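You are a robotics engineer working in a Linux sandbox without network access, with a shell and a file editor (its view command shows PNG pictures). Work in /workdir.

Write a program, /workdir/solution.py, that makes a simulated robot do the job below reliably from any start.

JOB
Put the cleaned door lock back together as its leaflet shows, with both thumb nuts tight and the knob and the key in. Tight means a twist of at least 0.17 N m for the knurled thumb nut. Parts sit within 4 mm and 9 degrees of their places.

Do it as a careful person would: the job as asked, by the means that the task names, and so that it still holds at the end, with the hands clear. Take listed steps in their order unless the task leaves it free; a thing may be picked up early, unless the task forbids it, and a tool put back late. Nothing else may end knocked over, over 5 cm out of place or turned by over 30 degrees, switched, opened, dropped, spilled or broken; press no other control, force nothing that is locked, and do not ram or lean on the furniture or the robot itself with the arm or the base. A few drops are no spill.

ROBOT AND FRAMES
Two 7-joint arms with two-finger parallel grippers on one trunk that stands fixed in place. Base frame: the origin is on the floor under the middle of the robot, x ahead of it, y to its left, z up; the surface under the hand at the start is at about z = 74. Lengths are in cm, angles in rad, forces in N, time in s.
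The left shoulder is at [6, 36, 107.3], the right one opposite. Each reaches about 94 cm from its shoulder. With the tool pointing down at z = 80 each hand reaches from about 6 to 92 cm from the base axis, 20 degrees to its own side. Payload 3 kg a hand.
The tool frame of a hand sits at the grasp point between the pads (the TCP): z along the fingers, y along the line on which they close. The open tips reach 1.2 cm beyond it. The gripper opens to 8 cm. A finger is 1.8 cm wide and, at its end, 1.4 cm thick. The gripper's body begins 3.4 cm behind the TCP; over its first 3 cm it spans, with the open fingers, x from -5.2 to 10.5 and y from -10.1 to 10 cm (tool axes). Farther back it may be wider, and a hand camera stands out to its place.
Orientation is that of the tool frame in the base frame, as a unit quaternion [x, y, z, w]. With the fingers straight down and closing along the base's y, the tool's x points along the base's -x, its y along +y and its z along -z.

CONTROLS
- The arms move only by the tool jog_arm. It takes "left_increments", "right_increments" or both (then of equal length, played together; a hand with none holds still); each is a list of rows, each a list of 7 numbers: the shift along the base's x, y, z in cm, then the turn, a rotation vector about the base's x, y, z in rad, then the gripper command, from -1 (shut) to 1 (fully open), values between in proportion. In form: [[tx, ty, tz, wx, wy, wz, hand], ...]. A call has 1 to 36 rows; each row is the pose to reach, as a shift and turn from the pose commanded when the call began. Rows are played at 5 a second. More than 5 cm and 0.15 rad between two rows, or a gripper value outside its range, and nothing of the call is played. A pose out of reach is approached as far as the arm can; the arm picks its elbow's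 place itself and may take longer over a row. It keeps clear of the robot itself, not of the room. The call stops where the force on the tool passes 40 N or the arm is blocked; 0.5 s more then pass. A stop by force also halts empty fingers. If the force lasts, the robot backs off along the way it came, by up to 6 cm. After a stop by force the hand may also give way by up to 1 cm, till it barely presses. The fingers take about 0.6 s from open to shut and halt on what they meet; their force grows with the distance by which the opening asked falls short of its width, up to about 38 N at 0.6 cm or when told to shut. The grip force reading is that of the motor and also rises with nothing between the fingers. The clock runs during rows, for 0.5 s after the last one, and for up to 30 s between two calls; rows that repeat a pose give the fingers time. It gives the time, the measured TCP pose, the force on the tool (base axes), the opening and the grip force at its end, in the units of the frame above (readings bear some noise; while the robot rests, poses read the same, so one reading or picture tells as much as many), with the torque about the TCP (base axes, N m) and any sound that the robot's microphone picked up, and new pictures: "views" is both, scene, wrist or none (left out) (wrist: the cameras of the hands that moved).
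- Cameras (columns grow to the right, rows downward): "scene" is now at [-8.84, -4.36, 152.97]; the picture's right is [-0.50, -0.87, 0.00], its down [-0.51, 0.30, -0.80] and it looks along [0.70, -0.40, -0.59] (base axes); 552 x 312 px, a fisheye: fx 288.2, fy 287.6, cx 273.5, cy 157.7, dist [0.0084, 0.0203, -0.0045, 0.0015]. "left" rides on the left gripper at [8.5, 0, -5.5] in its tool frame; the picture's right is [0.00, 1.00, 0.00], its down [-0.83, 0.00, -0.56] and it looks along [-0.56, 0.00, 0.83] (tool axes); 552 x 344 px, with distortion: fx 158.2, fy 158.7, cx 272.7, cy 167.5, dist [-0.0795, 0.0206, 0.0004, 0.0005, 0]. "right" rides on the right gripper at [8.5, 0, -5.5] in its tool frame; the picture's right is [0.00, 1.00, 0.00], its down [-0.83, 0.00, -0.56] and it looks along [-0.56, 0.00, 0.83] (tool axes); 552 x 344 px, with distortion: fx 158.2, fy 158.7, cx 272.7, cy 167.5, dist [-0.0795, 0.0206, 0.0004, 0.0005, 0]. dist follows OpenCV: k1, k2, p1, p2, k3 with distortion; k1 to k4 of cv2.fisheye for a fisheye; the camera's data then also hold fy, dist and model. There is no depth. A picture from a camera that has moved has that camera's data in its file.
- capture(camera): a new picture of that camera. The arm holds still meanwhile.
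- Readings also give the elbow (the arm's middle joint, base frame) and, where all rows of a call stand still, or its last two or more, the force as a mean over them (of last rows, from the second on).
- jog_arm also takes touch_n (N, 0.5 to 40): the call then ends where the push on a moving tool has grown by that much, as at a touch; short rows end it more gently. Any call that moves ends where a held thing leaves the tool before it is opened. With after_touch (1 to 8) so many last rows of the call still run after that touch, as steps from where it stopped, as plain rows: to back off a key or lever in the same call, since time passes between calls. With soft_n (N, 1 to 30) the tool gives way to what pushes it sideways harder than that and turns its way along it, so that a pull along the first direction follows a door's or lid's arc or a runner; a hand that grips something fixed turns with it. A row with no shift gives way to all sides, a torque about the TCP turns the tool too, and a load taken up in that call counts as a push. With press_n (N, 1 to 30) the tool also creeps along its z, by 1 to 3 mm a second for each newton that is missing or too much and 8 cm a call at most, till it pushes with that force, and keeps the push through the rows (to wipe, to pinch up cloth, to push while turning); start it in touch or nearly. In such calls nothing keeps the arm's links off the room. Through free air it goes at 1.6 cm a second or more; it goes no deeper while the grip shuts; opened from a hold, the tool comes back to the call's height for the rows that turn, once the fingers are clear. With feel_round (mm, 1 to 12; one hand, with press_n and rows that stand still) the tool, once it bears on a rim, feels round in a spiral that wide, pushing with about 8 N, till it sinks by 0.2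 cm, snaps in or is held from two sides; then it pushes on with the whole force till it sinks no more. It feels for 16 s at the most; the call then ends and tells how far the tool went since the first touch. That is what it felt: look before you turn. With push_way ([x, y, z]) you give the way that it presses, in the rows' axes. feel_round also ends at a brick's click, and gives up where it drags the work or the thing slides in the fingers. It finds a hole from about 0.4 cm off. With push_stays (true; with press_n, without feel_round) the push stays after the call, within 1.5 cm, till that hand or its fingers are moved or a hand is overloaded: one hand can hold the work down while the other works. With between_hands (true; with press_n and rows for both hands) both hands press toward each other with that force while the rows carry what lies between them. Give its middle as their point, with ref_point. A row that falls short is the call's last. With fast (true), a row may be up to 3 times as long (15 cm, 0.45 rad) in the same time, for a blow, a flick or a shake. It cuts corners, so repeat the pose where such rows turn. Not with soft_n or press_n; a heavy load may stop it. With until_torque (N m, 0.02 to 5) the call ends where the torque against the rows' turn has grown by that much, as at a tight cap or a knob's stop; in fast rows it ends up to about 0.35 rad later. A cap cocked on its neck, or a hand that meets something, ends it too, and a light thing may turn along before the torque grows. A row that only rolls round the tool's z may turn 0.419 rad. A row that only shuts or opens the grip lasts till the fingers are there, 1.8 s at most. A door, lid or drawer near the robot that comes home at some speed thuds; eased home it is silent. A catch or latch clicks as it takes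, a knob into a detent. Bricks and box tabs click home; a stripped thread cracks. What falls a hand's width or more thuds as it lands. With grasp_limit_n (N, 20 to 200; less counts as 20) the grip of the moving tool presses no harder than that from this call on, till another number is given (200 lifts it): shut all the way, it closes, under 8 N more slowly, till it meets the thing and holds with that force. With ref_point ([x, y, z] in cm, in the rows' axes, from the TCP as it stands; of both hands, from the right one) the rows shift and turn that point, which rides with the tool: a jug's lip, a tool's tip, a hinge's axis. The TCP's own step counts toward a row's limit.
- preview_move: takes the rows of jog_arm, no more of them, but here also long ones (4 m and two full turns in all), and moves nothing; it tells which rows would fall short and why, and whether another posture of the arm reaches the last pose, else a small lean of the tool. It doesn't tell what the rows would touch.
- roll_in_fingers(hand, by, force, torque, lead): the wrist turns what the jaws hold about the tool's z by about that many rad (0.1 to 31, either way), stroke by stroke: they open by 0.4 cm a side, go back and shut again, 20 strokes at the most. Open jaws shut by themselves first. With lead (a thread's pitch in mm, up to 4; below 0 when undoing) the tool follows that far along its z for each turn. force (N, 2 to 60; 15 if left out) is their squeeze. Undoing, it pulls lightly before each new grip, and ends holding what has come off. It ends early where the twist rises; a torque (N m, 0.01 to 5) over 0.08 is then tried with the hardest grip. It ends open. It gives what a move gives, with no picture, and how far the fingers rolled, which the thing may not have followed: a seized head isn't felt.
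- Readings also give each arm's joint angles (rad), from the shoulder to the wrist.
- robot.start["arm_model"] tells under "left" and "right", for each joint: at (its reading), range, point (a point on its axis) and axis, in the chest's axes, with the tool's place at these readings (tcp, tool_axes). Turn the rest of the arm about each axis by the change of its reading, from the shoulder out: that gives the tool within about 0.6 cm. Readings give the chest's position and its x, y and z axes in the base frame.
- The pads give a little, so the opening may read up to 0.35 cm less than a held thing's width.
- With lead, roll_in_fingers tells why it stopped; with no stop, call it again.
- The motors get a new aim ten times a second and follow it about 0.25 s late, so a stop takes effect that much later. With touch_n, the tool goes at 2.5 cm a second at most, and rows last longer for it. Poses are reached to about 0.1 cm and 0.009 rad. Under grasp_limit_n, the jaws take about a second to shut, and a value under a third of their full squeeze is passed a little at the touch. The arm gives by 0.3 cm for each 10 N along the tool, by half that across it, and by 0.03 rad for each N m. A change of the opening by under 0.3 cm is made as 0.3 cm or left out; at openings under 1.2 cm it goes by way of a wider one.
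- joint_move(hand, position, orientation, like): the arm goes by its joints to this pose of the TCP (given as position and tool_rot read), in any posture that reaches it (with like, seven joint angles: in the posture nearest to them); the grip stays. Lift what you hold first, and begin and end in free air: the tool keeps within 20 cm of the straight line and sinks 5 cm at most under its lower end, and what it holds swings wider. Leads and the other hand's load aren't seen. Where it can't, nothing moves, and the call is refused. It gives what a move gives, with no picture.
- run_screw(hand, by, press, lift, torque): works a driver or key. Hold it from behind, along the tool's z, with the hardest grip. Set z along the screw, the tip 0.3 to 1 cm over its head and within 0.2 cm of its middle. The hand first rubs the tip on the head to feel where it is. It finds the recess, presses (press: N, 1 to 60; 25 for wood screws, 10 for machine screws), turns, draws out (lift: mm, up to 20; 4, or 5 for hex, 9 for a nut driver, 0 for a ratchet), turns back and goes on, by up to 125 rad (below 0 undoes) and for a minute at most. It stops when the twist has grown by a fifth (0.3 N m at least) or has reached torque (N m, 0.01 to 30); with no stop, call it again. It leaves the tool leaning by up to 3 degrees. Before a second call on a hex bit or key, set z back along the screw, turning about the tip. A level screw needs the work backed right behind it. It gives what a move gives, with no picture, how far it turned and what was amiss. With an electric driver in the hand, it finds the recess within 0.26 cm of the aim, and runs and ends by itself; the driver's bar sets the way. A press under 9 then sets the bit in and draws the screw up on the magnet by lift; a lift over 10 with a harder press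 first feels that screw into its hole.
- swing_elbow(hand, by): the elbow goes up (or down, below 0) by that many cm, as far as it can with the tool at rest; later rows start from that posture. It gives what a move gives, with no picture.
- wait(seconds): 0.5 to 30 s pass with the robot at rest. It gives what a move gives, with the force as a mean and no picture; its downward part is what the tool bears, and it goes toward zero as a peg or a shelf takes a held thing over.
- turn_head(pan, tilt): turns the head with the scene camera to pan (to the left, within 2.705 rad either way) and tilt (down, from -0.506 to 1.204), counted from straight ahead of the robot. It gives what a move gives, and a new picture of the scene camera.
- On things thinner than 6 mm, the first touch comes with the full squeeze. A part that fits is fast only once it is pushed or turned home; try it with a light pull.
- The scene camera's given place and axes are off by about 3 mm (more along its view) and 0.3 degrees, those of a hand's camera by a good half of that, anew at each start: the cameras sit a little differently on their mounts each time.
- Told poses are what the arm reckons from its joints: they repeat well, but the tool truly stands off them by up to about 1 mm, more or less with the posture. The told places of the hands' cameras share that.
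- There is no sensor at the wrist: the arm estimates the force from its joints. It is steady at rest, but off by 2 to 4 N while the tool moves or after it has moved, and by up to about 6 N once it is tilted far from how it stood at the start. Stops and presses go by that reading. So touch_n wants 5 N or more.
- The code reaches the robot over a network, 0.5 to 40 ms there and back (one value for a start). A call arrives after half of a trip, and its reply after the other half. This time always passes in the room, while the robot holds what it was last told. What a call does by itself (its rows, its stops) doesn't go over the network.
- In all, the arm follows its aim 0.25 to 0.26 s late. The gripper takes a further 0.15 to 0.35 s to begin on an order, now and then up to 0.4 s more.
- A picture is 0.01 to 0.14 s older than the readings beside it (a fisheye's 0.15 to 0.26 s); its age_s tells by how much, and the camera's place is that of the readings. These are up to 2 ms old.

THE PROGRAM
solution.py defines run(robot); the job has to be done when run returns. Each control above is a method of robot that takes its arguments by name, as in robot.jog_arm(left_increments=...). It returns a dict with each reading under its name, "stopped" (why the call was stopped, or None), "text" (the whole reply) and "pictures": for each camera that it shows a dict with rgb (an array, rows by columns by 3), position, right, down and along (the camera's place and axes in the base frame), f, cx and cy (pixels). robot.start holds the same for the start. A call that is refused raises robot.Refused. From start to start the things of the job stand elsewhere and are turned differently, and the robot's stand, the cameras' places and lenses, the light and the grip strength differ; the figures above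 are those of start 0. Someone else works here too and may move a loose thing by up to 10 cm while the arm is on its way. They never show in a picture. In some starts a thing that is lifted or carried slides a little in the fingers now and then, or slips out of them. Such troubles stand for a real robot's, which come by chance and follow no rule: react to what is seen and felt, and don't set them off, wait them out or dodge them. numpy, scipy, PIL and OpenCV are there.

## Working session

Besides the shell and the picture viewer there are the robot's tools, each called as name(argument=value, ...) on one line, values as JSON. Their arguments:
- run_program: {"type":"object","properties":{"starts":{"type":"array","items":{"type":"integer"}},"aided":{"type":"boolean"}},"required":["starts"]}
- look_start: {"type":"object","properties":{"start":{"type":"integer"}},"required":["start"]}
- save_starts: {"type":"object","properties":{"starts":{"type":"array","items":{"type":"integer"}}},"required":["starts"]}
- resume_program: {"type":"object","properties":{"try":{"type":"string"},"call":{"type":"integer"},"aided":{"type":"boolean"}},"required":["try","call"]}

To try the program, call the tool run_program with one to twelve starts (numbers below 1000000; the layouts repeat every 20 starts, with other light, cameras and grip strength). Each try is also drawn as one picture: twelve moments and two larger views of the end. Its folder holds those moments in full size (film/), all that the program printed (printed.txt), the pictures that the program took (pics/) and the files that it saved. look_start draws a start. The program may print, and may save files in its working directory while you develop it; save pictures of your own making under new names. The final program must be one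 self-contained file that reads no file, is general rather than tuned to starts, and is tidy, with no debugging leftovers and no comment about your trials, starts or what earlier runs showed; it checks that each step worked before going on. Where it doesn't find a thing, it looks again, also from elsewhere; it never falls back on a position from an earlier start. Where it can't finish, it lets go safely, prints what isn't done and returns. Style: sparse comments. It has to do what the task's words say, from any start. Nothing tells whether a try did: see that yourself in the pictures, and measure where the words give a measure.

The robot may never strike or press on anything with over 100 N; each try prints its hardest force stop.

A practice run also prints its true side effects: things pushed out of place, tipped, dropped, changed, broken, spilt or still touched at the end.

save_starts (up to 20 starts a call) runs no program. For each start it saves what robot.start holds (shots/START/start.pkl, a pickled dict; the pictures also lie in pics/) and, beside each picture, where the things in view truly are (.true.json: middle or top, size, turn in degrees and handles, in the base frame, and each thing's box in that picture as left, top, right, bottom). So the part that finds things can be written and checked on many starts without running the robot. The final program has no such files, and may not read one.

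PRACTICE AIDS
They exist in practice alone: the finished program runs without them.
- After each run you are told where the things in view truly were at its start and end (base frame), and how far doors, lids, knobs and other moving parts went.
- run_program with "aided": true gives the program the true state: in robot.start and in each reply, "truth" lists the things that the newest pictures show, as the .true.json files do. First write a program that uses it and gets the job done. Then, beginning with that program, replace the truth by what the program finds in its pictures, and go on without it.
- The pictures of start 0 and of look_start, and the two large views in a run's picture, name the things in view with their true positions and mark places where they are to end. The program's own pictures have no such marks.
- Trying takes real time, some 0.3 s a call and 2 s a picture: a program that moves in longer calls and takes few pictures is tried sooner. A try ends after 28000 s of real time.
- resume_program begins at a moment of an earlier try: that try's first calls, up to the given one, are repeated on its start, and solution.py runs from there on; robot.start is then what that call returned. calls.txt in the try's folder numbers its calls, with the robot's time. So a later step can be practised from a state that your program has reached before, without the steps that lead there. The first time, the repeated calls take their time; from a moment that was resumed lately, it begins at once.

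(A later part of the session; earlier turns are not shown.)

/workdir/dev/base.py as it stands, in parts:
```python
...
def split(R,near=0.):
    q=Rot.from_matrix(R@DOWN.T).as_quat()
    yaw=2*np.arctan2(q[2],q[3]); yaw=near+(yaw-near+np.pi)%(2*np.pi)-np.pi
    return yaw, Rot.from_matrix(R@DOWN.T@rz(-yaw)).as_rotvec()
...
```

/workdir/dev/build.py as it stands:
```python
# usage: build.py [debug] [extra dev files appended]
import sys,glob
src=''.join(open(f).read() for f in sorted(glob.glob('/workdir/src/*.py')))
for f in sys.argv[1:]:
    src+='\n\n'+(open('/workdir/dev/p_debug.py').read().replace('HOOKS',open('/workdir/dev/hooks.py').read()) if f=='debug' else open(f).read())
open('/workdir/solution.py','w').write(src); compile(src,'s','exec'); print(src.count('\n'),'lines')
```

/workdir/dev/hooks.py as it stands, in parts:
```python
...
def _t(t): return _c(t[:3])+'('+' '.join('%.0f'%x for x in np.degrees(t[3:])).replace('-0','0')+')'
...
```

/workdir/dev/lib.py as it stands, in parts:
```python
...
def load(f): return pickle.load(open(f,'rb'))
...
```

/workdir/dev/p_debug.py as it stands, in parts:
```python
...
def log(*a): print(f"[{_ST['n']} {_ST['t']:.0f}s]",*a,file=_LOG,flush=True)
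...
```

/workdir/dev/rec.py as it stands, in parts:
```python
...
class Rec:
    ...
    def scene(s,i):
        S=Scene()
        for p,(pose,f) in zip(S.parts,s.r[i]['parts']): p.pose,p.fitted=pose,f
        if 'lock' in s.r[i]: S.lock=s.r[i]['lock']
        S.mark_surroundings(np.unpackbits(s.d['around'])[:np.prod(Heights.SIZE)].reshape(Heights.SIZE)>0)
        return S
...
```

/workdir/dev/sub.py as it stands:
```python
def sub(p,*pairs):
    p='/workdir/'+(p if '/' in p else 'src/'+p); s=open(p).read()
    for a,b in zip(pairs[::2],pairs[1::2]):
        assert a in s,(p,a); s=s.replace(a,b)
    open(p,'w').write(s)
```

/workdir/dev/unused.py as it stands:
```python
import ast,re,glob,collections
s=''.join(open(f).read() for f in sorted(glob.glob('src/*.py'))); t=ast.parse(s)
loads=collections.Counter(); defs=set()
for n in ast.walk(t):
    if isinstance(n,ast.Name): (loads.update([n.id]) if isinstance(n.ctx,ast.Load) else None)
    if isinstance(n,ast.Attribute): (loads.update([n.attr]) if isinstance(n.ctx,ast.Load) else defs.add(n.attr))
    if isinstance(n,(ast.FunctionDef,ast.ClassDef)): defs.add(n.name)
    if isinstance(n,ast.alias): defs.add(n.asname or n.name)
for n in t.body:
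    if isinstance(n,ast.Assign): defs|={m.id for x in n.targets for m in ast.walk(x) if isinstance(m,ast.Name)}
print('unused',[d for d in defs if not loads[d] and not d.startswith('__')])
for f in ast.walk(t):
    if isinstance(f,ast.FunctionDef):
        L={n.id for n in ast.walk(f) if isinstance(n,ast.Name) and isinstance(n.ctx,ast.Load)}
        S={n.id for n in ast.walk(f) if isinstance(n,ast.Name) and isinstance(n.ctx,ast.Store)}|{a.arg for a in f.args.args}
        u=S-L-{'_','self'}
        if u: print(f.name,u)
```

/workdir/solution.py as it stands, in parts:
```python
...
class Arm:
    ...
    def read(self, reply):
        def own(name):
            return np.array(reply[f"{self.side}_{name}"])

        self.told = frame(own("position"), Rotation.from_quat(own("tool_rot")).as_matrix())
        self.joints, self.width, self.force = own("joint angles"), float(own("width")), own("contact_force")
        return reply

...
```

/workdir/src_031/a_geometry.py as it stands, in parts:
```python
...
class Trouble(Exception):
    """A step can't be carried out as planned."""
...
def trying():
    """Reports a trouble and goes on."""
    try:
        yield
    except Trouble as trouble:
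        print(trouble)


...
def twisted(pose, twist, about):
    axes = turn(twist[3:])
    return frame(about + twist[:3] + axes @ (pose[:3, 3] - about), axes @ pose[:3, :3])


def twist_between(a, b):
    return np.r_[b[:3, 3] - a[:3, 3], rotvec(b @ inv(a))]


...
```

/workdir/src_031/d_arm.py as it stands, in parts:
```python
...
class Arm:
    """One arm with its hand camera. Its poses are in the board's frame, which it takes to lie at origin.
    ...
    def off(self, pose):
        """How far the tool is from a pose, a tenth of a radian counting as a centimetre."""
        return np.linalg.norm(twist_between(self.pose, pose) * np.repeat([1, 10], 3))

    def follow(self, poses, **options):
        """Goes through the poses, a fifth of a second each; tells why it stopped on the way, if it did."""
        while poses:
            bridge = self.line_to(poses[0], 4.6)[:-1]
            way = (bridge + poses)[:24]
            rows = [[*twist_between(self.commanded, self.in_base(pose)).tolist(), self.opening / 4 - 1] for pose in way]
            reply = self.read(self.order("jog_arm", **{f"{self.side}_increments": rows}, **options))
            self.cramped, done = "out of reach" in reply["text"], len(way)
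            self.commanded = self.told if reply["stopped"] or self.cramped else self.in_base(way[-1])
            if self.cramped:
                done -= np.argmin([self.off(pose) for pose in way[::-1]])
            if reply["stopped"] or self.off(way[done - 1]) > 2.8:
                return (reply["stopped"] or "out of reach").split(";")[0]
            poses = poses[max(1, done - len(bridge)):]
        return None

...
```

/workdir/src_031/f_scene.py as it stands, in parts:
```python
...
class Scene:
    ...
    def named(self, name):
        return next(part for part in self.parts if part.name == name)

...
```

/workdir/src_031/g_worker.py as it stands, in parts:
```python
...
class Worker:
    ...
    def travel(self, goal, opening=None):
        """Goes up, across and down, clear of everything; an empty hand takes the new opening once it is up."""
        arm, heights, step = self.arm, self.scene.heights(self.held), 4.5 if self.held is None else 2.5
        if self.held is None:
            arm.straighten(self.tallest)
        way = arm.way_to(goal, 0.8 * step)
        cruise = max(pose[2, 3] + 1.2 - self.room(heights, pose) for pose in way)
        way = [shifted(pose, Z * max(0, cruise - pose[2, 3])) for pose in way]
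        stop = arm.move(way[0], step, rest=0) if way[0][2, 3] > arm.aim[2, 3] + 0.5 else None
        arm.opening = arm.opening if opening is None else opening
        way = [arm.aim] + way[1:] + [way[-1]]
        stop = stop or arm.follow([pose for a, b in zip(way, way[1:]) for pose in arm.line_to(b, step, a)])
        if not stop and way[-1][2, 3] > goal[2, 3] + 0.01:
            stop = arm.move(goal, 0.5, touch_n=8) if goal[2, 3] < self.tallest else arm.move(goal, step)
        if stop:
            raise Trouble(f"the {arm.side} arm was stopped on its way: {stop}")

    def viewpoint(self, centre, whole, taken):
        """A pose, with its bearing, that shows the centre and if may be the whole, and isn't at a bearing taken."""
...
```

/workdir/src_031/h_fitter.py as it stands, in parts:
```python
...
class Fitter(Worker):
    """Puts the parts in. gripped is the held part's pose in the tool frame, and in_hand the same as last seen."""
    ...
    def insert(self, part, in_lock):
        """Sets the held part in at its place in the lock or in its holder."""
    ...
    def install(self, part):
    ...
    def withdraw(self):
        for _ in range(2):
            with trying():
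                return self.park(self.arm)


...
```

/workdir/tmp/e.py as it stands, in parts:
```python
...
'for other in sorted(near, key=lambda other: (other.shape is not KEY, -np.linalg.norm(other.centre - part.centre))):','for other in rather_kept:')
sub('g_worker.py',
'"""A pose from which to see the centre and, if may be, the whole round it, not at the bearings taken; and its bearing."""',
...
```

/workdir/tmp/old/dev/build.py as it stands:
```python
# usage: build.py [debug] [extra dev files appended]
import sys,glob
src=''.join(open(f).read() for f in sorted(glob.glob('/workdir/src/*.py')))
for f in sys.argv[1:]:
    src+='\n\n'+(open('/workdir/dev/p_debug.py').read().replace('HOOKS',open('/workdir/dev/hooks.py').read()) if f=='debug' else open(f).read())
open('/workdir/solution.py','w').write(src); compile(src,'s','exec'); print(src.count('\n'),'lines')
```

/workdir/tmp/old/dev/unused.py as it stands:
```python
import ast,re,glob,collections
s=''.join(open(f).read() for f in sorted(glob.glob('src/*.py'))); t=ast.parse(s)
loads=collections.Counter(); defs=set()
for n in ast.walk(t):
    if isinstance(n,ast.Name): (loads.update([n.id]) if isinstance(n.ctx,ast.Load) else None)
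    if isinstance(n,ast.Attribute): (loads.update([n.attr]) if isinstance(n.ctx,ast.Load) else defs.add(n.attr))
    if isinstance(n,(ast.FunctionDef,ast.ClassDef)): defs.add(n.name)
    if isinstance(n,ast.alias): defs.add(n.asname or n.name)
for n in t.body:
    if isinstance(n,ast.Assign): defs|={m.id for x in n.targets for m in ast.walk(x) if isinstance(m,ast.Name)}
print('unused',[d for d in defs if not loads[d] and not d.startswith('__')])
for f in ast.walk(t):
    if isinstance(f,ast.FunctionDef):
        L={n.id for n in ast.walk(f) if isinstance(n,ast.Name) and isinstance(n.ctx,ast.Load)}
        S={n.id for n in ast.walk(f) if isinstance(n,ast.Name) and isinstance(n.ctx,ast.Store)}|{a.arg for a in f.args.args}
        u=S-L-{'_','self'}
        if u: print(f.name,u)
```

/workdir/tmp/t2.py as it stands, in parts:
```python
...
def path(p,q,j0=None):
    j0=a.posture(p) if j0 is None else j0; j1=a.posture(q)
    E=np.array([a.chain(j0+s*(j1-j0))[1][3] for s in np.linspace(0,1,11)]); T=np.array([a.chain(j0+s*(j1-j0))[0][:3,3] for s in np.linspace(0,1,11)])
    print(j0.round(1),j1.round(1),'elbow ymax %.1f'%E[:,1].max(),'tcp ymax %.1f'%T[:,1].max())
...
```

View /workdir/runs/031_start204/film.png

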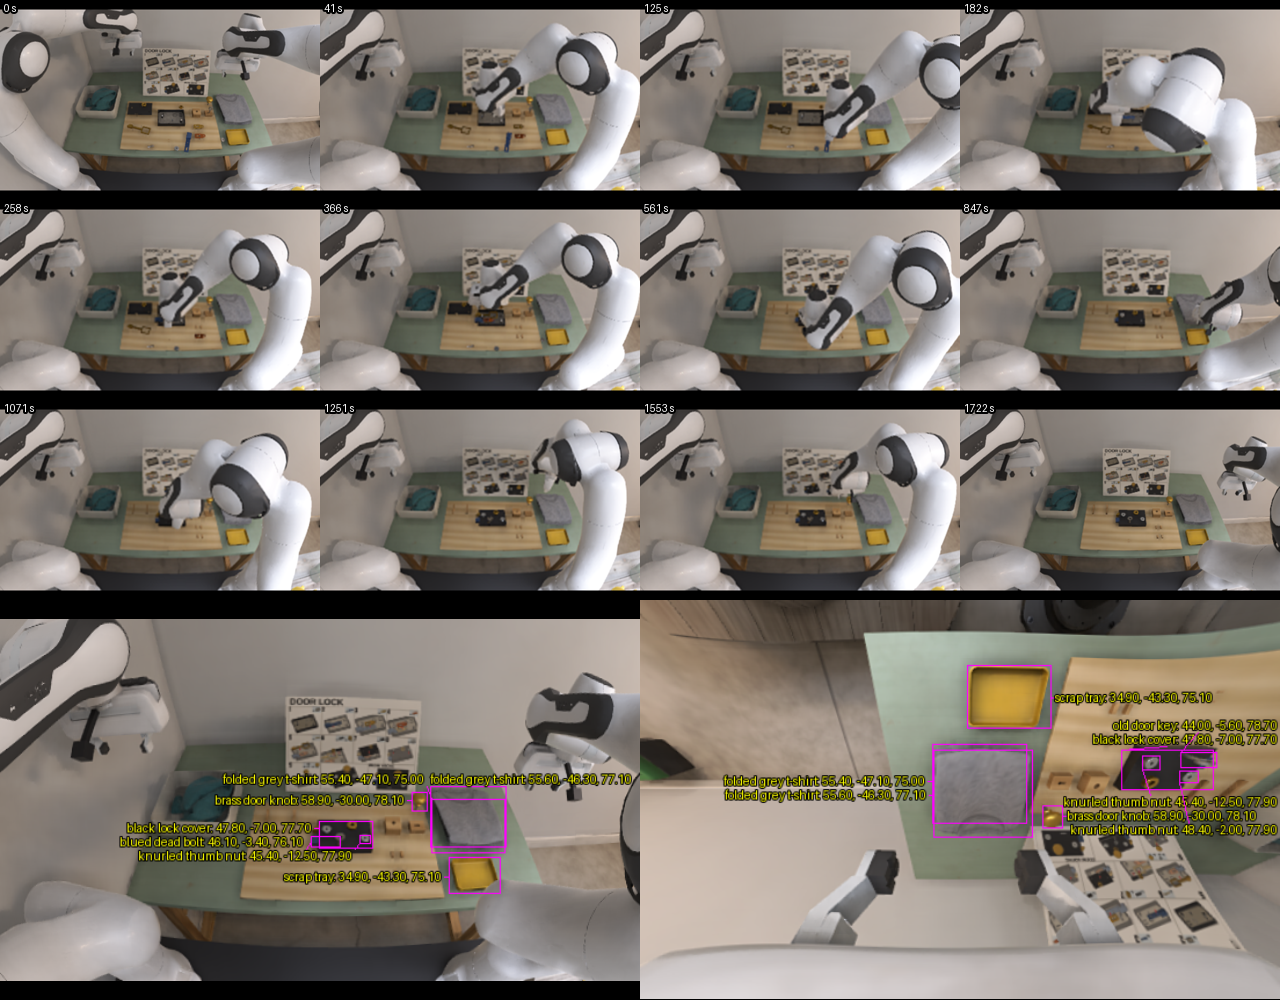

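```bash
cd /workdir; python - <<'E'
import json,glob,numpy as np
np.set_printoptions(precision=2,suppress=True,linewidth=200)
fs=sorted(glob.glob('runs/031_start204/pics/*_right.json'),key=lambda f:int(f.split('/')[-1].split('_')[0]))
print(json.load(open(fs[-1])))
for f in fs[-125:-40]:
    d=json.load(open(f)); R=np.c_[d['right'],d['down'],d['along']]
    tz=0.83*R[:,2]-0.56*R[:,1]; tz/=np.linalg.norm(tz)
    print(f.split('/')[-1][:3],np.array(d['position']),'toolz',tz.round(3))
E
awk '$1>=470 && $1<=640' runs/031_start204/calls.txt | awk '{printf "%s:%s:%s ", $1,$2,substr($4,1,3)}' | fold -w 200
```

```text
{'position': [66.04, -34.03, 87.38], 'right': [-0.4549, -0.8905, -0.01], 'down': [-0.7355, 0.3693, 0.5681], 'along': [-0.5022, 0.2658, -0.8229], 'f': 158.2, 'cx': 272.7, 'cy': 167.5, 'fy': 158.7, 'dist': [-0.0795, 0.0206, 0.0004, 0.0005, 0], 'model': 'radial', 'age_s': 0.113}
305 [ 58.41 -13.45  89.35] toolz [-0.  0. -1.]
307 [ 41.7  -13.47  89.31] toolz [ 0.    0.01 -1.  ]
309 [ 50.09 -20.57  89.37] toolz [-0.    0.01 -1.  ]
311 [47.29  6.57 89.35] toolz [ 0.  0. -1.]
314 [61.28  6.51 89.4 ] toolz [ 0.    0.01 -1.  ]
318 [49.43 18.33 89.33] toolz [ 0.  0. -1.]
321 [50.75  3.16 85.09] toolz [ 0.01  0.   -1.  ]
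326 [50.67  3.19 84.46] toolz [ 0.01 -0.   -1.  ]
329 [ 44.16 -14.87  87.2 ] toolz [ 0.01  0.   -1.  ]
331 [ 44.12 -14.81  85.3 ] toolz [ 0.01  0.   -1.  ]
343 [ 40.45 -10.95  89.33] toolz [-0.    0.01 -1.  ]
345 [ 54.76 -11.57  89.27] toolz [-0.    0.01 -1.  ]
347 [42.92  0.31 89.36] toolz [ 0.  0. -1.]
350 [ 27.4  -17.05  89.32] toolz [ 0.    0.01 -1.  ]
354 [27.37 -0.35 89.34] toolz [ 0.  0. -1.]
356 [20.32 -8.71 89.32] toolz [ 0.01 -0.   -1.  ]
360 [ 37.08 -10.83  83.98] toolz [-0.01  0.   -1.  ]
365 [ 37.13 -10.93  83.37] toolz [-0.01  0.   -1.  ]
375 [ 27.39 -11.97  89.35] toolz [-0.  0. -1.]
377 [41.93 -3.6  89.37] toolz [-0.01  0.   -1.  ]
379 [ 38.18 -13.88  89.33] toolz [-0.01  0.   -1.  ]
383 [24.55 -5.06 84.01] toolz [ 0.01  0.   -1.  ]
389 [24.48 -5.   83.37] toolz [ 0.01  0.   -1.  ]
397 [ 31.26 -15.09  89.35] toolz [ 0.  0. -1.]
399 [31.32  1.61 89.37] toolz [ 0. -0. -1.]
401 [24.26 -6.78 89.39] toolz [ 0.  0. -1.]
405 [41.18 -8.24 84.04] toolz [-0.  0. -1.]
411 [41.25 -8.39 83.44] toolz [-0.  0. -1.]
415 [40.3   0.4  87.52] toolz [ 0. -0. -1.]
417 [40.3   0.45 85.27] toolz [ 0. -0. -1.]
430 [40.29 -0.01 86.67] toolz [-0.01  0.   -1.  ]
443 [40.73 -5.32 89.31] toolz [ 0. -0. -1.]
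445 [47.69  6.82 89.32] toolz [ 0. -0. -1.]
447 [56.82 -0.19 89.33] toolz [-0.   -0.01 -1.  ]
451 [ 41.96 -32.75  89.3 ] toolz [-0.   -0.01 -1.  ]
456 [ 33.46 -25.74  89.34] toolz [ 0.  0. -1.]
460 [ 28.04 -40.77  89.35] toolz [ 0.01  0.   -1.  ]
465 [ 33.14 -36.84  86.97] toolz [-0.03 -0.55 -0.84]
470 [ 32.99 -38.14  86.73] toolz [-0.03 -0.55 -0.84]
479 [39.41 -6.09 89.31] toolz [-0.01  0.   -1.  ]
481 [ 38.1  -20.06  89.41] toolz [-0.  0. -1.]
485 [ 27.4  -18.15  89.33] toolz [-0.  0. -1.]
489 [ 25.51 -10.84  84.07] toolz [ 0.  0. -1.]
494 [ 25.41 -10.82  83.44] toolz [-0.  0. -1.]
502 [ 43.55 -20.32  89.36] toolz [ 0.  0. -1.]
504 [43.55 -3.6  89.34] toolz [ 0. -0. -1.]
506 [ 36.54 -11.98  89.35] toolz [ 0. -0. -1.]
510 [ 53.32 -14.08  86.92] toolz [-0.01  0.   -1.  ]
515 [ 53.55 -14.16  86.37] toolz [-0.01  0.   -1.  ]
519 [36.96 -9.8  87.4 ] toolz [ 0. -0. -1.]
521 [36.98 -9.8  85.18] toolz [ 0. -0. -1.]
531 [37.69 -8.1  86.47] toolz [ 0.01  0.   -1.  ]
543 [ 36.65 -12.05  89.37] toolz [ 0. -0. -1.]
545 [ 43.6  -20.45  89.37] toolz [ 0.  0. -1.]
548 [43.66 -3.66 89.32] toolz [ 0.  0. -1.]
552 [ 49.62 -37.53  89.35] toolz [ 0.  0. -1.]
556 [ 49.68 -20.9   89.36] toolz [ 0.  0. -1.]
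558 [ 42.58 -29.18  89.3 ] toolz [ 0.  0. -1.]
561 [ 51.06 -37.67  88.51] toolz [-0.01  0.   -1.  ]
572 [ 59.44 -30.66  93.04] toolz [-0.  0. -1.]
574 [ 42.73 -30.59  93.05] toolz [ 0.  0. -1.]
576 [ 51.1  -37.72  93.1 ] toolz [ 0.  0. -1.]
580 [ 51.16 -20.7   88.52] toolz [ 0.  0. -1.]
586 [ 51.33 -20.79  88.6 ] toolz [ 0.  0. -1.]
590 [43.42  3.14 89.9 ] toolz [ 0.01  0.   -1.  ]
592 [43.75  3.18 89.  ] toolz [ 0.  0. -1.]
603 [ 37.98 -11.91  88.86] toolz [ 0.01 -0.01 -1.  ]
605 [46.37  2.54 88.88] toolz [ 0.   -0.01 -1.  ]
607 [36.13 -1.18 88.87] toolz [ 0.   -0.02 -1.  ]
611 [ 53.   -36.75  88.87] toolz [ 0.   -0.02 -1.  ]
615 [ 54.22 -22.81  88.87] toolz [-0.   -0.02 -1.  ]
620 [ 66.52 -33.15  88.82] toolz [-0.02 -0.   -1.  ]
624 [ 53.17 -23.33  87.34] toolz [-0.   -0.02 -1.  ]
635 [ 50.49 -33.01  88.86] toolz [-0.01 -0.02 -1.  ]
639 [ 54.21 -22.69  88.82] toolz [-0.01 -0.02 -1.  ]
643 [ 66.47 -33.11  88.86] toolz [-0.01  0.   -1.  ]
648 [ 64.02 -36.64  87.32] toolz [-0.    0.02 -1.  ]
658 [ 51.93 -35.69  88.81] toolz [ 0.    0.01 -1.  ]
660 [ 62.76 -37.64  88.8 ] toolz [ 0.    0.01 -1.  ]
663 [ 63.92 -23.66  88.83] toolz [-0.    0.02 -1.  ]
666 [ 51.24 -34.8   87.3 ] toolz [ 0.02 -0.   -1.  ]
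676 [ 53.01 -23.75  88.81] toolz [ 0.02 -0.   -1.  ]
680 [ 57.67 -38.72  88.81] toolz [ 0.02 -0.   -1.  ]
684 [ 51.12 -34.48  88.86] toolz [ 0.01 -0.   -1.  ]
688 [ 66.43 -27.32  87.32] toolz [-0.02  0.01 -1.  ]
470:944.2:jog 471:944.2:cap 472:946.7:jog 473:946.8:cap 474:947.9:jog 475:949.6:jog 476:1011.7:rol 477:1071.3:rol 478:1093.9:rol 479:1105.6:rol 480:1107.3:jog 481:1107.4:cap 482:1108.9:jog 483:1110.3:
jog 484:1111.2:jog 485:1112.1:jog 486:1113.1:jog 487:1115.4:jog 488:1118.1:jog 489:1119.5:jog 490:1121.0:jog 491:1122.7:jog 492:1125.4:jog 493:1125.4:cap 494:1127.7:jog 495:1127.7:cap 496:1129.7:jog 4
97:1129.8:cap 498:1131.8:jog 499:1134.6:jog 500:1135.5:jog 501:1135.5:cap 502:1136.4:jog 503:1138.3:jog 504:1139.3:jog 505:1139.3:cap 506:1141.4:jog 507:1141.4:cap 508:1147.0:jog 509:1148.0:jog 510:11
48.0:cap 511:1149.0:jog 512:1151.5:jog 513:1153.1:jog 514:1155.7:jog 515:1156.8:jog 516:1157.9:jog 517:1159.1:jog 518:1161.0:jog 519:1161.8:jog 520:1163.4:jog 521:1163.4:cap 522:1165.5:jog 523:1165.5:
cap 524:1167.2:jog 525:1167.2:cap 526:1177.1:jog 527:1179.5:jog 528:1180.4:jog 529:1180.4:cap 530:1181.4:jog 531:1183.9:jog 532:1185.5:jog 533:1187.8:jog 534:1187.9:cap 535:1189.0:jog 536:1192.4:jog 5
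37:1193.3:jog 538:1193.3:cap 539:1194.9:jog 540:1194.9:cap 541:1196.1:jog 542:1197.0:jog 543:1197.9:jog 544:1198.9:jog 545:1201.5:jog 546:1220.3:jog 547:1221.2:jog 548:1223.4:jog 549:1225.1:jog 550:12
28.0:jog 551:1228.0:cap 552:1230.1:jog 553:1230.1:cap 554:1231.8:jog 555:1231.8:cap 556:1238.8:jog 557:1241.9:jog 558:1242.8:jog 559:1242.9:cap 560:1243.7:jog 561:1245.5:jog 562:1246.4:jog 563:1246.4:
cap 564:1247.5:jog 565:1250.8:jog 566:1252.0:jog 567:1252.0:cap 568:1258.4:jog 569:1262.0:jog 570:1262.9:jog 571:1262.9:cap 572:1263.9:jog 573:1264.8:jog 574:1265.8:jog 575:1266.7:jog 576:1269.3:jog 5
77:1270.9:jog 578:1272.8:jog 579:1273.7:jog 580:1276.0:jog 581:1276.9:jog 582:1277.0:cap 583:1277.8:jog 584:1279.8:jog 585:1280.7:jog 586:1280.7:cap 587:1281.6:jog 588:1284.0:jog 589:1284.9:jog 590:12
84.9:cap 591:1291.5:jog 592:1296.9:jog 593:1300.4:jog 594:1301.4:jog 595:1301.4:cap 596:1302.4:jog 597:1303.3:jog 598:1304.2:jog 599:1305.2:jog 600:1307.8:jog 601:1309.4:jog 602:1311.3:jog 603:1312.2:
jog 604:1313.7:jog 605:1313.7:cap 606:1315.4:jog 607:1315.5:cap 608:1317.1:jog 609:1317.1:cap 610:1328.1:jog 611:1329.0:jog 612:1329.1:cap 613:1330.1:jog 614:1331.0:jog 615:1331.9:jog 616:1332.9:jog 6
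17:1335.5:jog 618:1337.0:jog 619:1339.0:jog 620:1339.8:jog 621:1341.4:jog 622:1341.4:cap 623:1342.3:jog 624:1344.2:jog 625:1345.1:jog 626:1345.2:cap 627:1346.0:jog 628:1347.4:jog 629:1348.3:jog 630:13
48.3:cap 631:1360.0:jog 632:1361.7:jog 633:1362.6:jog 634:1362.7:cap 635:1363.6:jog 636:1364.6:jog 637:1365.5:jog 638:1366.4:jog 639:1369.1:jog 640:1370.6:jog 
```

```bash
cd /workdir; python - <<'E'
import json,glob,numpy as np
for d in sorted(glob.glob('runs/029*')+glob.glob('runs/031*')):
    fs=sorted(glob.glob(d+'/pics/*_right.json'),key=lambda f:int(f.split('/')[-1].split('_')[0]))
    z=np.array([json.load(open(f))['position'][2] for f in fs])[7:]
    ok=(z>88.3)&(z<90.3); trip=ok[:-2]&ok[1:-1]&ok[2:]&(np.ptp([z[:-2],z[1:-1],z[2:]],axis=0)<0.15)
    m=((z[:-2]+z[1:-1]+z[2:])/3)[trip]; m-=np.median(m)
    print(d[5:],f"min {m.min():.2f} max {m.max():.2f} n>|0.15| {np.sum(abs(m)>.15)}/{len(m)}")
E
grep -h "feel_round\|commanded" runs/02[5-8]*/log.txt | head -5 | cut -c1-400; grep -h -A1 "feel_in" runs/02[5-8]*/log.txt | head -12 | cut -c1-300; grep -n "commanded" src/*.py
```

```text
029_start160 min -0.07 max 0.05 n>|0.15| 0/45
029_start163 min -0.08 max 0.06 n>|0.15| 0/90
029_start165 min -0.08 max 0.08 n>|0.15| 0/73
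029_start166 min -0.07 max 0.05 n>|0.15| 0/42
029_start168 min -0.05 max 0.05 n>|0.15| 0/44
029_start170 min -0.05 max 0.06 n>|0.15| 0/47
029_start171 min -0.09 max 0.06 n>|0.15| 0/78
029_start174 min -0.05 max 0.06 n>|0.15| 0/57
029_start176 min -0.06 max 0.03 n>|0.15| 0/51
029_start177 min -0.05 max 0.04 n>|0.15| 0/44
031_start201 min -0.06 max 0.06 n>|0.15| 0/49
031_start202 min -0.07 max 0.10 n>|0.15| 0/49
031_start204 min -0.52 max 0.05 n>|0.15| 18/60
031_start207 min -0.04 max 0.04 n>|0.15| 0/48
031_start209 min -0.06 max 0.09 n>|0.15| 0/49
031_start212 min -0.04 max 0.13 n>|0.15| 0/46
031_start213 min -0.08 max 0.08 n>|0.15| 0/48
031_start215 min -0.05 max 0.04 n>|0.15| 0/48
031_start218 min -0.05 max 0.06 n>|0.15| 0/48
031_start219 min -0.04 max 0.04 n>|0.15| 0/53
[531 994s] feel_in True [-.42 -.22 -.79](0 0 0) F [.10 -.20 -3.60] 
[532 995s] step down 0.09 F [-.50 -.60 -1.20] 
--
[629 1366s] feel_in True [-.50 .01 -.62](-1 0 0) F [-5.70 2.00 7.40] 
[630 1368s] step touch 1.52 F [-2.80 .70 -.90] 
--
[631 1385s] feel_in False [.10 -.33 -.13](1 -1 2) F [1.30 -6.10 6.80] 
[637 1395s] check_hold v174 0.43/0.41 [-.01 -.02 0](1 0 1) 
--
[655 1439s] feel_in False [.10 .66 -.01](0 0 0) F [-.20 1.80 4.80] 
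[661 1450s] check_hold v178 0.42/0.33 [-.01 -.02 0](1 0 1) 
--
src/d_arm.py:30:        self.commanded, self.opening = self.told, 8.0
src/d_arm.py:38:        return inv(self.origin) @ self.commanded @ self.offset
src/d_arm.py:118:        self.commanded = self.told if reply["stopped"] else pose
src/d_arm.py:143:            rows = [[*twist_between(self.commanded, self.in_base(pose)).tolist(), self.opening / 4 - 1] for pose in way]
src/d_arm.py:146:            self.commanded = self.told if reply["stopped"] or self.cramped else self.in_base(way[-1])
src/d_arm.py:191:        self.commanded, self.opening = self.told, self.width
src/h_fitter.py:253:        arm.commanded = arm.told
```

```bash
cd /workdir; python - <<'E'
import sys; sys.path.insert(0,'dev')
from sub import sub
sub('d_arm.py','''    def follow(self, poses, **options):''','''    def take_stock(self):
        """In free air the tool rests where it is commanded, which sets right what a press leaves unknown."""
        if self.off(self.aim) > 0.25:
            self.commanded = self.told

    def follow(self, poses, **options):''')
sub('g_worker.py','''            raise Trouble(f"the {arm.side} arm was stopped on its way: {stop}")
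''','''            raise Trouble(f"the {arm.side} arm was stopped on its way: {stop}")
        arm.take_stock()
''')
E
cat > dev/x_sync.py <<'E'
_ts=Arm.take_stock
def _ts2(s):
    o=s.off(s.aim); log(f"stock {o:.2f}",_t(twist_between(s.aim,s.pose)),'held' if _ST['F'].held else '','RESET'*bool(o>.25)); _ts(s)
Arm.take_stock=_ts2
def _run(robot):
    fitter=Fitter(robot); scene=fitter.scene
    with trying():
        for n in ('follower','cover','knob'):
            fitter.install(scene.named(n))
            a=fitter.right; a.commanded=twisted(a.commanded,np.array([.2,0,.5,.02,0,0]),a.commanded[:3,3]); log('INJECT')
    fitter.withdraw()
_run2=run
def run(robot):
    _run2(robot); raise RuntimeError('practice build')
E
python dev/build.py debug dev/x_sync.py
```

```text
2349 lines
```

run_program(starts=[184,192], aided=true)

```text
start 184: the program crashed; ended at 288 s after 159 calls; force stops 0; side effects: none; picture: runs/032_start184/film.png
truly, at the start (base frame, cm): brass latch bolt middle [40.9, 11.2, 75.7], turned -105.0 degrees; brass follower middle [56.3, -12.8, 75.7], turned 0.0 degrees; blued dead bolt middle [32.7, -14.7, 75.7], turned 167.0 degrees; brass lever middle [42.0, -21.5, 76.1], turned -90.0 degrees; copper lever middle [36.0, -21.5, 76.1], turned -90.0 degrees; black lock cover middle [54.5, 11.5, 76.6], turned -90.0 degrees; brass door knob middle [58.9, -30.0, 78.1], turned 65.0 degrees; old door key middle [51.2, -29.1, 78.3], turned -90.0 degrees; knurled thumb nut middle [33.6, -34.0, 74.9], turned -14.0 degrees; knurled thumb nut middle [29.0, -8.6, 75.5], turned -62.0 degrees; teal t-shirt middle [59.3, 36.3, 77.9], its own corners (two of the hem, then the upper outer ends) [[62.0, 32.1, 74.5], [58.3, 36.1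, 74.5], [62.1, 47.7, 74.5], [62.9, 39.3, 74.5]], the middle of its top edge [61.4, 39.5, 80.2], 16% lying open; white wash basket middle [58.5, 37.5, 77.7], turned -90.0 degrees; folded grey t-shirt middle [55.6, -46.3, 77.1], turned -89.0 degrees; folded grey t-shirt middle [55.4, -47.1, 75.0], turned -91.0 degrees; door lock leaflet middle [76.2, -10.4, 87.3], turned -91.0 degrees; black lock case middle [48.0, -6.5, 76.4], turned -90.0 degrees
truly, at the end (base frame, cm): brass latch bolt middle [40.9, 11.2, 75.7], turned -105.0 degrees; brass follower middle [50.5, -8.5, 76.1], turned -90.0 degrees; coil spring middle [30.2, 4.2, 75.5], turned -76.0 degrees; blued dead bolt middle [32.7, -14.6, 75.7], turned 167.0 degrees; brass lever middle [42.0, -21.5, 76.1], turned -90.0 degrees; copper lever middle [36.0, -21.5, 76.1], turned -90.0 degrees; black lock cover middle [48.1, -6.4, 77.7], turned -89.0 degrees; brass door knob middle [50.4, -8.5, 78.9], turned 179.0 degrees; old door key middle [51.2, -29.1, 78.3], turned -90.0 degrees; knurled thumb nut middle [33.6, -34.0, 74.9], turned -14.0 degrees; knurled thumb nut middle [29.0, -8.6, 75.5], turned -62.0 degrees; scrap tray middle [34.9, -43.3, 75.1], turned -90.0 degrees; folded grey t-shirt middle [55.6, -46.3, 77.1], turned -89.0 degrees; folded grey t-shirt middle [55.4, -47.1, 75.0], turned -91.0 degrees
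Traceback (most recent call last):
  File "solution.py", line 2349, in run
    _run2(robot); raise RuntimeError('practice build')
                  ^^^^^^^^^^^^^^^^^^^^^^^^^^^^^^^^^^^^
RuntimeError: practice build

start 192: the program crashed; ended at 295 s after 164 calls; force stops 0; side effects: none; picture: runs/032_start192/film.png
truly, at the start (base frame, cm): brass latch bolt middle [34.2, -8.0, 75.7], turned -169.0 degrees; brass follower middle [56.6, -1.0, 75.7], turned -71.0 degrees; coil spring middle [36.4, 3.4, 75.5], turned 103.0 degrees; blued dead bolt middle [31.5, 9.3, 75.7], turned 169.0 degrees; brass lever middle [42.0, -21.5, 76.1], turned -90.0 degrees; copper lever middle [36.0, -21.5, 76.1], turned -90.0 degrees; black lock cover middle [54.5, 11.5, 76.6], turned -90.0 degrees; brass door knob middle [51.2, -21.2, 78.4], turned -90.0 degrees; old door key middle [51.3, -29.1, 78.3], turned -90.0 degrees; knurled thumb nut middle [56.4, -24.9, 75.5], turned -87.0 degrees; knurled thumb nut middle [30.4, -31.2, 75.5], turned 161.0 degrees; folded grey t-shirt middle [55.6, -46.3, 77.1], turned -89.0 degrees; black lock case middle [48.0, -6.5, 76.4], turned -90.0 degrees; door lock leaflet middle [75.9, -3.0, 87.3], turned -85.0 degrees; folded grey t-shirt middle [55.4, -47.1, 75.0], turned -91.0 degrees; pale plywood board middle [45.0, -6.5, 75.9], turned -90.0 degrees
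truly, at the end (base frame, cm): brass latch bolt middle [34.2, -8.0, 75.7], turned -169.0 degrees; brass follower middle [50.6, -8.7, 76.1], turned 90.0 degrees; coil spring middle [36.4, 3.4, 75.5], turned 103.0 degrees; blued dead bolt middle [31.5, 9.3, 75.7], turned 169.0 degrees; brass lever middle [42.0, -21.5, 76.1], turned -90.0 degrees; copper lever middle [36.0, -21.5, 76.1], turned -90.0 degrees; black lock cover middle [48.1, -6.4, 77.7], turned -90.0 degrees; brass door knob middle [50.6, -8.7, 78.9], turned 91.0 degrees; old door key middle [51.3, -29.1, 78.3], turned -90.0 degrees; knurled thumb nut middle [56.4, -24.9, 75.5], turned -87.0 degrees; knurled thumb nut middle [30.4, -31.2, 75.5], turned 161.0 degrees; scrap tray middle [34.9, -43.3, 75.1], turned -90.0 degrees; folded grey t-shirt middle [55.6, -46.3, 77.1], turned -89.0 degrees; folded grey t-shirt middle [55.4, -47.1, 75.0], turned -91.0 degrees
Traceback (most recent call last):
  File "solution.py", line 2349, in run
    _run2(robot); raise RuntimeError('practice build')
                  ^^^^^^^^^^^^^^^^^^^^^^^^^^^^^^^^^^^^
RuntimeError: practice build
```

```bash
cd /workdir; python dev/build.py; for s in 184 192; do echo "== $s"; grep -h "stock" runs/032_start$s/log.txt | awk '{printf "%s%s ", $4, ($0~/held/?"h":"")}'; echo; grep -h "INJECT\|RESET\|TROUBLE\|insert\|face" runs/032_start$s/log.txt | cut -c1-160; done
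```

```text
2219 lines
== 184
0.04 0.08 0.04 0.11 0.07 0.05 0.10 0.12 0.12 0.11 0.06 0.06 0.09 0.05 0.07 0.05 0.03 0.06 0.05 0.06 0.08h 0.10 0.11 0.06 0.57 0.08 0.05 0.09 0.06h 0.07 0.06 0.10 0.58 0.10 0.08 0.10 0.07h 0.07h 0.08h 0.11 0.04 0.12 
[70 149s] insert follower short -0.01 camera yaw 255 
[79 160s] INJECT
[80 164s] stock 0.57 [.04 -.17 -.49](0 -1 0)  RESET
[101 201s] insert cover short 0.04 camera yaw 316 
[110 213s] INJECT
[112 219s] stock 0.58 [-.04 -.22 -.51](0 -1 0)  RESET
[145 271s] insert knob short -0.05 camera yaw 332 
[157 283s] INJECT
== 192
0.06 0.05 0.07 0.07 0.08 0.06 0.08 0.08 0.11 0.11 0.08 0.07 0.07 0.07 0.05 0.06 0.03 0.09 0.09 0.06 0.03h 0.07 0.13 0.09 0.64 0.18 0.10 0.11 0.12h 0.07 0.11 0.09 0.53 0.12 0.11 0.13 0.11h 0.11h 0.12h 0.05 0.05 0.05 
[72 150s] insert follower short 0.28 camera yaw 60 
[81 162s] INJECT
[82 165s] stock 0.64 [-.09 -.20 -.57](0 -1 0)  RESET
[108 208s] insert cover short -0.05 camera yaw 315 
[117 218s] INJECT
[118 222s] stock 0.53 [.02 -.13 -.46](0 -1 0)  RESET
[151 277s] insert knob short 0.14 camera yaw 247 
[162 290s] INJECT
```

```bash
cd /workdir && wc -l solution.py && awk 'length>120' src/*.py | head; python dev/unused.py; cp solution.py /tmp/cur.py; python dev/build.py; cmp solution.py /tmp/cur.py && echo same; diff tmp/solution_031.py solution.py; python -c "import ast;ast.parse(open('solution.py').read())"; rm -rf src_033; cp -r src src_033; cp solution.py tmp/solution_033.py
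```

```text
2219 solution.py
unused ['run']
creases {'spacing'}
2219 lines
same
827a828,832
>     def take_stock(self):
>         """In free air the tool rests where it is commanded, which sets right what a press leaves unknown."""
>         if self.off(self.aim) > 0.25:
>             self.commanded = self.told
> 
1675a1681
>         arm.take_stock()
```

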